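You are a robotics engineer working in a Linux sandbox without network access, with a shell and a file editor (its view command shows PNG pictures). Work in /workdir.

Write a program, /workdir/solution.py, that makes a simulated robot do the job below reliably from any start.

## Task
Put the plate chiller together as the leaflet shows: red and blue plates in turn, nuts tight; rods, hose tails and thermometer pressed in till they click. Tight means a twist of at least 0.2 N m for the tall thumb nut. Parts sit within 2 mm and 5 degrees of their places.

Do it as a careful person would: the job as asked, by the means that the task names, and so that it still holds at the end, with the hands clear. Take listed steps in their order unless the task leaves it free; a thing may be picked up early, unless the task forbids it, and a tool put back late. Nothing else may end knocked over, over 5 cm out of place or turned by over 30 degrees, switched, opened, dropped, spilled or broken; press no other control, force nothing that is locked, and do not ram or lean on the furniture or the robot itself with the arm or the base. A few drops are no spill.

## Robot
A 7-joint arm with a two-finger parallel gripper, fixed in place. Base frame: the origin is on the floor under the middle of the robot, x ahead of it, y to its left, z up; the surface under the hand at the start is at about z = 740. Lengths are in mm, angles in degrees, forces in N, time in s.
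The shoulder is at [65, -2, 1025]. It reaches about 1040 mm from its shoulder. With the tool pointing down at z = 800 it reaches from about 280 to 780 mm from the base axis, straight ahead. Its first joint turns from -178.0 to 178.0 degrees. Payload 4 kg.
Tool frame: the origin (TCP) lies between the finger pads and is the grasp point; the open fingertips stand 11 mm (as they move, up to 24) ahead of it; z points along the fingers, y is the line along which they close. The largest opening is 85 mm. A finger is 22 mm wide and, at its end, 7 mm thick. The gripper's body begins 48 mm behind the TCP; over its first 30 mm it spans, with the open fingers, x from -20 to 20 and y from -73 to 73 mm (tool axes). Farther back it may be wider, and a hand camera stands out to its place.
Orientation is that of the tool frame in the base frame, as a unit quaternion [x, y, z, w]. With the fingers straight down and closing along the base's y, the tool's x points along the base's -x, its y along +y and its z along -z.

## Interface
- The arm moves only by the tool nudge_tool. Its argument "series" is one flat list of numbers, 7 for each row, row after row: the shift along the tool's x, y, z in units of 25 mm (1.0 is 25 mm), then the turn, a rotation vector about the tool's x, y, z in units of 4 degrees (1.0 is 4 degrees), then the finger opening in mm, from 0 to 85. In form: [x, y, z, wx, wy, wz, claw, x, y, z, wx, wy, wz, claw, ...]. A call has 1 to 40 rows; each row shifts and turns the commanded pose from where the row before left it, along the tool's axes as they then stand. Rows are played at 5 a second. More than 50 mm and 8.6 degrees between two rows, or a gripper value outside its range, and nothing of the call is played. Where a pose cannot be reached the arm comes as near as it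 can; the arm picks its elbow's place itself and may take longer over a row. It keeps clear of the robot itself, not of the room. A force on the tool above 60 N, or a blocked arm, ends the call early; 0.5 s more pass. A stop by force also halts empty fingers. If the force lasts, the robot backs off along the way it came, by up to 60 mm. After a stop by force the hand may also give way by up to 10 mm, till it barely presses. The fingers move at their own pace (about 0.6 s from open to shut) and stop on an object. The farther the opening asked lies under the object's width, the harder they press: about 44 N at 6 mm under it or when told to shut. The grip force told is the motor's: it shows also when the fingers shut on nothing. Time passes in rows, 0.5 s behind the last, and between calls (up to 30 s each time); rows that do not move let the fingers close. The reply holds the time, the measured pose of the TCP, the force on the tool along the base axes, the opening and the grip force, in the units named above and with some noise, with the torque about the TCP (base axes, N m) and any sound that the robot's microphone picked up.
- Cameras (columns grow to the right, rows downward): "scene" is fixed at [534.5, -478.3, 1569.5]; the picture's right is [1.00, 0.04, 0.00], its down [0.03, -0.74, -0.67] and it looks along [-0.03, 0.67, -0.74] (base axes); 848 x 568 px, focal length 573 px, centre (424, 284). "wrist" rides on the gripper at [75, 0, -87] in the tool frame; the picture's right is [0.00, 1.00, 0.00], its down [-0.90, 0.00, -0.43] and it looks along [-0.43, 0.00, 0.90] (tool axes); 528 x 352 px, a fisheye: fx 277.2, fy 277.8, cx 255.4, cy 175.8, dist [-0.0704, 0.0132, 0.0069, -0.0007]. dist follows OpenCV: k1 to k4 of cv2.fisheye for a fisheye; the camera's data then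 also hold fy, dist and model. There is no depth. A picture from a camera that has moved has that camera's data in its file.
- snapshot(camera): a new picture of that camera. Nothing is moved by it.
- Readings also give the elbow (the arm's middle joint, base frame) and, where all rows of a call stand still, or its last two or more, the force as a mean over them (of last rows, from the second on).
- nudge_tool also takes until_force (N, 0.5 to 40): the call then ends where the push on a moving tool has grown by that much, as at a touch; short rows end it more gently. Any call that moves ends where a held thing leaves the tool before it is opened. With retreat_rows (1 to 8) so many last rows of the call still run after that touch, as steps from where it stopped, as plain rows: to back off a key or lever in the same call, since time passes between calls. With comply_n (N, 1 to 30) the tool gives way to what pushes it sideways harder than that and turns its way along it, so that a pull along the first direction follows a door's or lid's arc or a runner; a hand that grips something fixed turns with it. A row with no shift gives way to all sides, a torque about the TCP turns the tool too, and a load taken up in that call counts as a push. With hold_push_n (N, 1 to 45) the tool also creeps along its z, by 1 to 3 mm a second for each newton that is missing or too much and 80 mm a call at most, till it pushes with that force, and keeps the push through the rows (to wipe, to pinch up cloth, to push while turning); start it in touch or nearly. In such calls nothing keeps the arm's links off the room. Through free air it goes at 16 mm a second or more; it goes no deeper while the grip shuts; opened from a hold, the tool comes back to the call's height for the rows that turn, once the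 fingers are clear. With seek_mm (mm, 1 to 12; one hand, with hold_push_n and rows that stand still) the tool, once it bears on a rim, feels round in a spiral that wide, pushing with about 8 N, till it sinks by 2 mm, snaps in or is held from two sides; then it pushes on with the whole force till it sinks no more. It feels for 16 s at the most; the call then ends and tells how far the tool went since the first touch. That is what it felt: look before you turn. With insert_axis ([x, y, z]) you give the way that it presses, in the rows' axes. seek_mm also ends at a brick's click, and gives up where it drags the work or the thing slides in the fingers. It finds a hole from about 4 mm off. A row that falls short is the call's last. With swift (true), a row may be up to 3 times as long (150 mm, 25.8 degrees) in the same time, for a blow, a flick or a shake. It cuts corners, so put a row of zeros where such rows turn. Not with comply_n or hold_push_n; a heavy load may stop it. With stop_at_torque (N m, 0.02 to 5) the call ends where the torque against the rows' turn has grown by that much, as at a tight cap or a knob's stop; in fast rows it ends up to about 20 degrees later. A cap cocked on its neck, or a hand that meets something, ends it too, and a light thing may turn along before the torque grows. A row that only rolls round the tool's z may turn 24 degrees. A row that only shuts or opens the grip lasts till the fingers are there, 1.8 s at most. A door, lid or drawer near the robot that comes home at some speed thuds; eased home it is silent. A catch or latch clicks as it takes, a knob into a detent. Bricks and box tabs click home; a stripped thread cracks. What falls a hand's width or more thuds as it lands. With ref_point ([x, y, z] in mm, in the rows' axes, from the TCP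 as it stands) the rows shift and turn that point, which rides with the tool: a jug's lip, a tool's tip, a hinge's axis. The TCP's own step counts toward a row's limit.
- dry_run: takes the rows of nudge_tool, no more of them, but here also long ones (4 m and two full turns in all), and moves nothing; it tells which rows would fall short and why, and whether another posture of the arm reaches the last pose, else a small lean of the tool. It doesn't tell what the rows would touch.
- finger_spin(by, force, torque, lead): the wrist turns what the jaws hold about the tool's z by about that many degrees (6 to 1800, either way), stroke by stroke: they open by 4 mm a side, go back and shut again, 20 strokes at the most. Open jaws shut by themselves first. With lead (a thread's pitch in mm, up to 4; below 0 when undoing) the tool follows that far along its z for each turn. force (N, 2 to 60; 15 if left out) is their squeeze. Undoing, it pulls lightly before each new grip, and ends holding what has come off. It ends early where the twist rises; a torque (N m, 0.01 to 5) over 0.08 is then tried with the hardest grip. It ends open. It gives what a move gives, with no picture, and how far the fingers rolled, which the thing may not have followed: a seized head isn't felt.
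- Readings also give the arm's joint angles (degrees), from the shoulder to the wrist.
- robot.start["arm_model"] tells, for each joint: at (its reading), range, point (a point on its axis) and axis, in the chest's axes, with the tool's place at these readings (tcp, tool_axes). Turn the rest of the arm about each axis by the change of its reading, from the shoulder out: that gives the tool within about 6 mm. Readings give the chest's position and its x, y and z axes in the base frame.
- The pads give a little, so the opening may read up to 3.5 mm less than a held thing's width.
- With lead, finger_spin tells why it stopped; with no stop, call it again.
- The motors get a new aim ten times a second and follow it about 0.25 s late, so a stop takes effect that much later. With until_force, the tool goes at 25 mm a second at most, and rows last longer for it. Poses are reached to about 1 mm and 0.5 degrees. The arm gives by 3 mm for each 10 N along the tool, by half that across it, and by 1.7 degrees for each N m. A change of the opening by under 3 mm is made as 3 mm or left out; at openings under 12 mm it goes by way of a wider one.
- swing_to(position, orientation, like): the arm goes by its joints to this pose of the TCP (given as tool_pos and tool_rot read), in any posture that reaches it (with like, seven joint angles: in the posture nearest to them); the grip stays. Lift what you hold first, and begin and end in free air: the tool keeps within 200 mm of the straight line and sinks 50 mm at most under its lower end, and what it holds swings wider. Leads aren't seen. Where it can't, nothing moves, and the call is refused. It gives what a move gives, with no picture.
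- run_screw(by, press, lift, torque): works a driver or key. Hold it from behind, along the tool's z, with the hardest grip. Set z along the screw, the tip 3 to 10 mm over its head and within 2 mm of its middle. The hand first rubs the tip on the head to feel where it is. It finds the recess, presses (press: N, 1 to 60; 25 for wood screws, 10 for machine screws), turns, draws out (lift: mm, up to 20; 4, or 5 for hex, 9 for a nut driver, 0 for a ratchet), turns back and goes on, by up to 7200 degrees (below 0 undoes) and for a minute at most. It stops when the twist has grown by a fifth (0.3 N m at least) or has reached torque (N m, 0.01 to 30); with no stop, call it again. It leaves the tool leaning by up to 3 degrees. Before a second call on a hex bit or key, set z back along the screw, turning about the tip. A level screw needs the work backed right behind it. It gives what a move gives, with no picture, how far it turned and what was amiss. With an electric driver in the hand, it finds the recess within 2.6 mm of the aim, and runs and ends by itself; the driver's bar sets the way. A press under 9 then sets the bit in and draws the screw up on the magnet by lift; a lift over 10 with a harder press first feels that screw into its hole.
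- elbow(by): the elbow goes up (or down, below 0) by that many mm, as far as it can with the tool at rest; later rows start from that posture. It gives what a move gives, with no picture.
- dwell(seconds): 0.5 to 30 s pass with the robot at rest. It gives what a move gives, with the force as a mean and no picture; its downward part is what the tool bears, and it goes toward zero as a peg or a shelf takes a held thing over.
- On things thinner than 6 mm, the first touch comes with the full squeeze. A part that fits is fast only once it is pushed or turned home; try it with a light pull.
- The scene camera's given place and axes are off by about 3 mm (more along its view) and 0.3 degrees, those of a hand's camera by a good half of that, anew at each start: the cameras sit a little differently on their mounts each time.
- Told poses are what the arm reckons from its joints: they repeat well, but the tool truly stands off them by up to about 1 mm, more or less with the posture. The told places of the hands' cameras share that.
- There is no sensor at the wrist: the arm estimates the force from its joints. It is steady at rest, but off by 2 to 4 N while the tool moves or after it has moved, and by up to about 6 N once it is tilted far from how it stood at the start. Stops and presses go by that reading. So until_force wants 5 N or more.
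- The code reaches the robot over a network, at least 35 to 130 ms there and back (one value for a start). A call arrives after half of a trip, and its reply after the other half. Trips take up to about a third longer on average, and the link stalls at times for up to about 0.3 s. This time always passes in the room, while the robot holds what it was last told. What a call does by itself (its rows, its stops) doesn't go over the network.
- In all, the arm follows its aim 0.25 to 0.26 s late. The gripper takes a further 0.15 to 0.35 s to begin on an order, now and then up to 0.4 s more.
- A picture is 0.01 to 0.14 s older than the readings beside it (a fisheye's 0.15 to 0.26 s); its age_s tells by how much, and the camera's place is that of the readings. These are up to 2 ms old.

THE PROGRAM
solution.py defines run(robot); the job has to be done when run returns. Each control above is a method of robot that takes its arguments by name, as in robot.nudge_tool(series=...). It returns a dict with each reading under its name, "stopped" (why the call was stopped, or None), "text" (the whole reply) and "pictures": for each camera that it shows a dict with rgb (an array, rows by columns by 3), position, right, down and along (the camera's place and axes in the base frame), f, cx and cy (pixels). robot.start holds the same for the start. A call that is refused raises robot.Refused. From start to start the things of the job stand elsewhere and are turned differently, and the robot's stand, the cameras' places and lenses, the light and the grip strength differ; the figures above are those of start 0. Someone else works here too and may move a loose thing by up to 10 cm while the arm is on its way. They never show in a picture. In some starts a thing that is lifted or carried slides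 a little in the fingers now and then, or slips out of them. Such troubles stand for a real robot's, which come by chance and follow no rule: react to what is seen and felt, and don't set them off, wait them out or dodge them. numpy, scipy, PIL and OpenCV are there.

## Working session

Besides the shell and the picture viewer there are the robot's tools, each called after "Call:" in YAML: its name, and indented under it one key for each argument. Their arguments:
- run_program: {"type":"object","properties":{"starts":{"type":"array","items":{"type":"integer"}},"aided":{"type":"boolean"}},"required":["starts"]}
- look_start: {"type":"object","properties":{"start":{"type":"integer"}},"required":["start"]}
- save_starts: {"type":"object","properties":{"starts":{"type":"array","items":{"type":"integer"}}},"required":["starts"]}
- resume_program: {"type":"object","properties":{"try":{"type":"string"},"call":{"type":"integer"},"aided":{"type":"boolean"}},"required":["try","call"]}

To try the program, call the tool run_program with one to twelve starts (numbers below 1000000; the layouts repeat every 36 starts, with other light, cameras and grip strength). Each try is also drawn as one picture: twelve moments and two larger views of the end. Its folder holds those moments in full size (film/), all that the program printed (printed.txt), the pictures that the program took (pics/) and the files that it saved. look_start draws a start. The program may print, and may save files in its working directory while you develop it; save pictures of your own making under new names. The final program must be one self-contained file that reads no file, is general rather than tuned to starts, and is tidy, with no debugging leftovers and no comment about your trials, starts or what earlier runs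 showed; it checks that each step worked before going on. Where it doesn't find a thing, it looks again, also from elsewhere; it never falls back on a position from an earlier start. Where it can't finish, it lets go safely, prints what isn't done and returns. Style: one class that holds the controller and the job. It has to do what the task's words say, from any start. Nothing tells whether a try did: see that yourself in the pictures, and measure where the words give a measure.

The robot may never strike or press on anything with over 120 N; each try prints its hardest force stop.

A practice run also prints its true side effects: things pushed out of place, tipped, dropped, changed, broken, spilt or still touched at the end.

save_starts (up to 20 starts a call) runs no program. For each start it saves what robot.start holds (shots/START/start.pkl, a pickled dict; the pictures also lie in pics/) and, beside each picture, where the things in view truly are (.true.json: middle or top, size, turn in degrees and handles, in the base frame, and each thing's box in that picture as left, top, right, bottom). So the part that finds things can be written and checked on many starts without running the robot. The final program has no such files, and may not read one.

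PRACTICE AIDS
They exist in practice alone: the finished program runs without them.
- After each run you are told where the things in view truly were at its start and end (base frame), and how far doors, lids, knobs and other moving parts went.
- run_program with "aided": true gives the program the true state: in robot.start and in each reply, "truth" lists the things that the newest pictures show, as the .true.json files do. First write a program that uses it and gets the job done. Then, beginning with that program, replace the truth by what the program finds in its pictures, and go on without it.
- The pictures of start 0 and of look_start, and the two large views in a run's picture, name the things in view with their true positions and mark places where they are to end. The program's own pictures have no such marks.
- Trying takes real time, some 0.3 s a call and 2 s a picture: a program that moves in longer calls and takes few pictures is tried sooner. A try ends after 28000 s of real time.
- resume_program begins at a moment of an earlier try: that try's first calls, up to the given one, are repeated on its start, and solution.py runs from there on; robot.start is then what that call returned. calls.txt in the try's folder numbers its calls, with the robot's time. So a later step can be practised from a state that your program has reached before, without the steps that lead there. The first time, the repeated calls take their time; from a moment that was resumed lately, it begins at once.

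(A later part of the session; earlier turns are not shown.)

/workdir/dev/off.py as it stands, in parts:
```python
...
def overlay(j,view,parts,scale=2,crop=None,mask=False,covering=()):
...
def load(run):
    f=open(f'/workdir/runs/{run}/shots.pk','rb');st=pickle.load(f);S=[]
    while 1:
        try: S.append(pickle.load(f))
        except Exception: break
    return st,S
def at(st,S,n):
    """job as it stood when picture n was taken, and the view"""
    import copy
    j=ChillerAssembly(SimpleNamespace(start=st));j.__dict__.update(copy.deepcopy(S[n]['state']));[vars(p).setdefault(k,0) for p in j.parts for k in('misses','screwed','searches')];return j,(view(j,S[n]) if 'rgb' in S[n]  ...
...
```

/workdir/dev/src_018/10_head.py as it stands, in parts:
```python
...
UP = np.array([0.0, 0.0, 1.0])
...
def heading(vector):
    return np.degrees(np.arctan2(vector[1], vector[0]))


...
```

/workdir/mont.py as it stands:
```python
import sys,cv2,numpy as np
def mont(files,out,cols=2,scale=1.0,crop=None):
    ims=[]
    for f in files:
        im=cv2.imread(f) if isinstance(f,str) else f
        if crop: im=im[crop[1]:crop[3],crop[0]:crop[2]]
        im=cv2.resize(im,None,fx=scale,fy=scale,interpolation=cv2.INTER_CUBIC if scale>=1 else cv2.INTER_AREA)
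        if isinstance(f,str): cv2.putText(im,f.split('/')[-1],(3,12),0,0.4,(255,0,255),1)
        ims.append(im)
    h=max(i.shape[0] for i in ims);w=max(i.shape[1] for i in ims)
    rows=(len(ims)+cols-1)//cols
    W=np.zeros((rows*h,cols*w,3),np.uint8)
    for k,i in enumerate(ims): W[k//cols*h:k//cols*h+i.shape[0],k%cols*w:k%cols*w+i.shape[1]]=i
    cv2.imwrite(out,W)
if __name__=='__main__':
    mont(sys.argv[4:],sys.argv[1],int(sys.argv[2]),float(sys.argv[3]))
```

View /workdir/v/a.png

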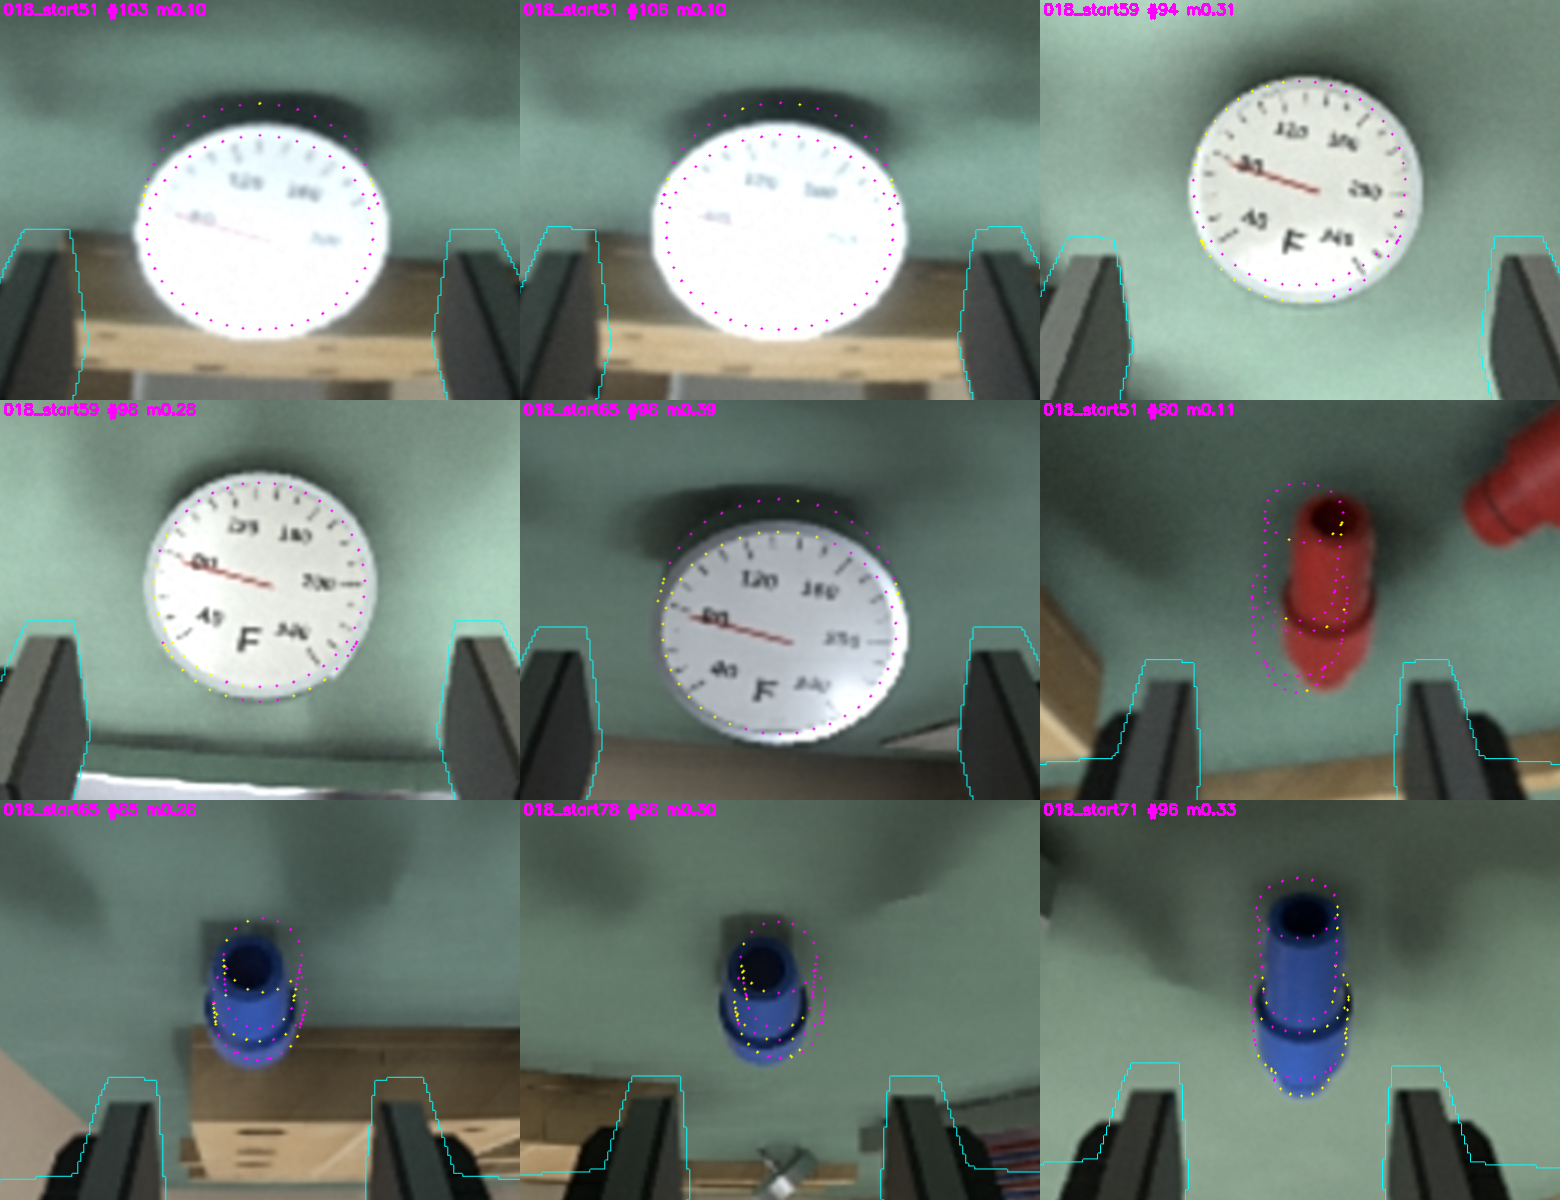

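```bash
cd /workdir/dev; cat > t1.py <<'E'
from off import *
ims=[]
run='018_start90';st,S=load(run)
for n in (70,71,72,75,76,77,78,84,87,88,90,91):
    j,v=at(st,S,n)
    ps=[p for p in j.parts if p.kind=='nut' and not p.fixed]
    c=np.array([497,275,812.]) if n>71 else j.pos-30*UP
    im=overlay(j,v,ps,2.5,crop=(c,(400,330)));cv2.putText(im,'%s #%d'%(run,n),(3,14),0,.5,(255,0,255),2);ims.append(im)
mont(ims,'/workdir/v/a.png',4)
run='018_start47';st,S=load(run)
last=None
for n,s in enumerate(S):
    b=s['state']['block']
    if b is not None and (last is None or np.linalg.norm(b.pos-last)>0.1): print(n,b.pos,heading(b.axes[:,0]),b.match);last=b.pos.copy()
E
OMP_NUM_THREADS=1 python3 t1.py; sed -n "/^1239.8/,\$p" ../runs/018_start90/log.txt | grep -v "travel:\|swing:\|twist" | cut -c1-200; sed -n "/^1253.0/,/^1330/p" ../runs/018_start47/log.txt | cut -c1-200 | head -20
```

```text
10 [ 388.6 -227.5  740. ] -90.19265068877031 0.7615233461506313
82 [ 387.7 -273.   740. ] -90.02845182959106 0.7615233461506313
97 [ 389.1 -226.7  740. ] -90.09857625546513 0.7615233461506313
1239.8     find_anywhere: thumb nut [509.  577.7 746.2] y30.0 t42.6 m0.29 s0.16 views [91, 92, 93, 94, 95, 96, 97, 98, 99] cpu 205
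1283.6     find_anywhere: None views [100, 101, 102] cpu 219
1283.6     !! search a thumb nut is not to be seen [496.5 539.4 925.1] [50.4 65.1 -4.3 19.   4.1 96.  90.1]
1299.1    search thumb nut [565.3 362.3 807.2] y59.4 t77.2 m0.55
1317.8     find_anywhere: None views [103, 104] cpu 229
1355.6     find_anywhere: None views [103, 104, 105, 106, 107, 108, 109, 110, 111] cpu 241
1355.6     !! search a thumb nut is not to be seen [ 170.9  337.5 1042.5] [ 53.9  -4.6 -15.8 114.3  -2.5  52.3   3.2]
1368.3    search thumb nut [446.5 345.6 807.2] y59.4 t77.2 m0.55
1383.3     find_anywhere: None views [112, 113] cpu 247
1423.2     find_anywhere: thumb nut [535.1 592.8 752.7] y-116.4 t90.0 m0.46 s0.18 views [112, 113, 114, 115, 116, 117, 118, 119, 120] cpu 268
1457.9     find_anywhere: None views [121, 122, 123] cpu 285
1457.9     !! search a thumb nut is not to be seen [502.2 535.7 921.5] [50.6 65.2  1.5 19.3 -1.2 95.6 45.9]
1475.1    search thumb nut [544.8 276.8 807.2] y59.4 t77.2 m0.55
1494.7     find_anywhere: None views [124, 125] cpu 293
1537.5     find_anywhere: thumb nut [536.1 580.3 753.6] y150.4 t83.6 m0.30 s0.06 views [124, 125, 126, 127, 128, 129, 130, 131, 132] cpu 313
1574.3     find_anywhere: None views [133, 134, 135] cpu 329
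1574.3     !! search a thumb nut is not to be seen [496.4 539.2 923.9] [ 47.7  65.3 -21.3  20.7  19.5  94.9  41.5]
1590.5    search thumb nut [519.8 394.1 807.2] y59.4 t77.2 m0.55
1607.2     find_anywhere: None views [136, 137] cpu 343
1655.4     find_anywhere: thumb nut [515.2 581.8 746.2] y0.1 t79.9 m0.29 s0.14 views [136, 137, 138, 139, 140, 141, 142, 143, 144] cpu 364
1691.6     find_anywhere: thumb nut [511.  600.3 746.8] y-45.2 t72.0 m0.58 s0.25 views [145, 146, 147] cpu 382
1691.6    search: #147 thumb nut [511.  600.3 746.8] y-45.2 t72.0 m0.58
1691.6     plan_turn: to [139.7 622.4 767.7] lean 58 width 26 cpu 383
1691.6     take thumb nut [237.4 597.3 759.2] y49.0 t83.3 m0.36 lean 25 open 42 cost 20.6
1716.1      feel: short -0.8 at [273.7 601.9 808.3] e[-0.8  0.1 -0.5] ()
1717.2      confirm: #148 False thumb nut [237.4 597.3 759.2] y49.0 t83.3 m0.21
1717.2      !! take the thumb nut is not where it was [274.4 602.1 809.1] [ 54.1  74.6 -32.4  29.5   9.5  92.  -61.1]
1719.0    search thumb nut [237.4 597.3 759.2] y49.0 t83.3 m0.21
1735.5     find_anywhere: thumb nut [238.6 598.  749.6] y6.3 t77.8 m0.51 s0.21 views [149, 150] cpu 393
1772.1     find_anywhere: thumb nut [236.9 598.1 757.1] y72.1 t76.2 m0.33 s0.22 views [151, 152, 153] cpu 403
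1772.1    search: #153 thumb nut [236.9 598.1 759.2] y72.1 t76.2 m0.33
1772.1     plan_turn: to [140.6 622.8 769.6] lean 56 width 26 cpu 404
1772.1     take thumb nut [236.9 598.1 759.2] y72.1 t76.2 m0.33 lean 20 open 42 cost 19.0
1795.5      feel: short -0.6 at [270.3 602.3 811.6] e[-0.3  0.7 -0.5] ()
1796.6      confirm: #154 False thumb nut [236.9 598.1 759.2] y72.1 t76.2 m0.16
1796.6      !! take the thumb nut is not where it was [270.7 602.4 812.1] [ 68.8  67.4  21.6  39.7 -35.5  88.8 -46.7]
1800.0  END cpu 404
1253.0      confirm: #76 False red hose tail [291.7  76.  749. ] y83.4 t90.0 m0.05
1253.0      !! take the red hose tail is not where it was [298.9 141.1 794. ] [ 57.9  52.6   5.1 103.6  19.8  70.3  15.4]
1255.0    search red hose tail [291.7  76.  749. ] y83.4 t90.0 m0.05
1261.2      travel: [292.6 106.4 948.5] e[0.1 0.1 0.2] j[ 34.   0. -91.]
1265.5       swing: [ 57.7  -0.5  33.7 127.1   0.3  53.3 -90.8]
1273.7      travel: [296.7  96.4 948.7] e[-0.1  0.1  0.4] j[30.  0. 91.]
1274.8     find_anywhere: red hose tail [327.3 148.7 749. ] y9.9 t90.0 m0.59 s0.45 views [77, 78] cpu 39
1279.7       swing: [ 51.1  -0.5  29.6 127.1   0.2  53.2  91.4]
1287.9      travel: [340.5 176.6 858.1] e[ 0.   0.7 -1.8] j[ 51. -30. -62.]
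1293.5       swing: [ 32.5  15.    0.9 119.8  -0.4  45.4 -93.9]
1298.1      travel: [329.6 140.7 860.2] e[ 0.  -0.4  0.4] j[-18.  10. -10.]
1303.9      travel: [364.5 130.  860.4] e[ 0.1 -0.2  0.5] j[-42.  27.  66.]
1305.0     find_anywhere: red hose tail [327.5 147.6 747.1] y-70.0 t85.8 m0.51 s0.41 views [79, 80, 81] cpu 43
1305.0    search: #81 red hose tail [327.5 147.6 748.1] y-70.0 t85.8 m0.51
1305.0     plan_turn: to [ 499.9 -312.9  765.5] lean 60 width 18 cpu 46
1305.0     take blue hose tail [ 273.8 -210.3  749. ] y-6.3 t90.0 m0.44 lean 30 open 34 cost 3.6
1315.3       swing: [ 21.6  15.1  -1.5 119.9   0.4  45.3  94.2]
1322.4      travel: [ 326.7 -215.8  816.7] e[-0.3  0.4 -0.1] j[ 36. -11.  39.]
1324.0      feel: short -0.2 at [ 315.5 -214.6  797.9] e[-0.6  0.3  0.1] ()
1325.1      confirm: #82 True blue hose tail [ 273.8 -207.4  749. ] y-10.5 t90.0 m0.56
```

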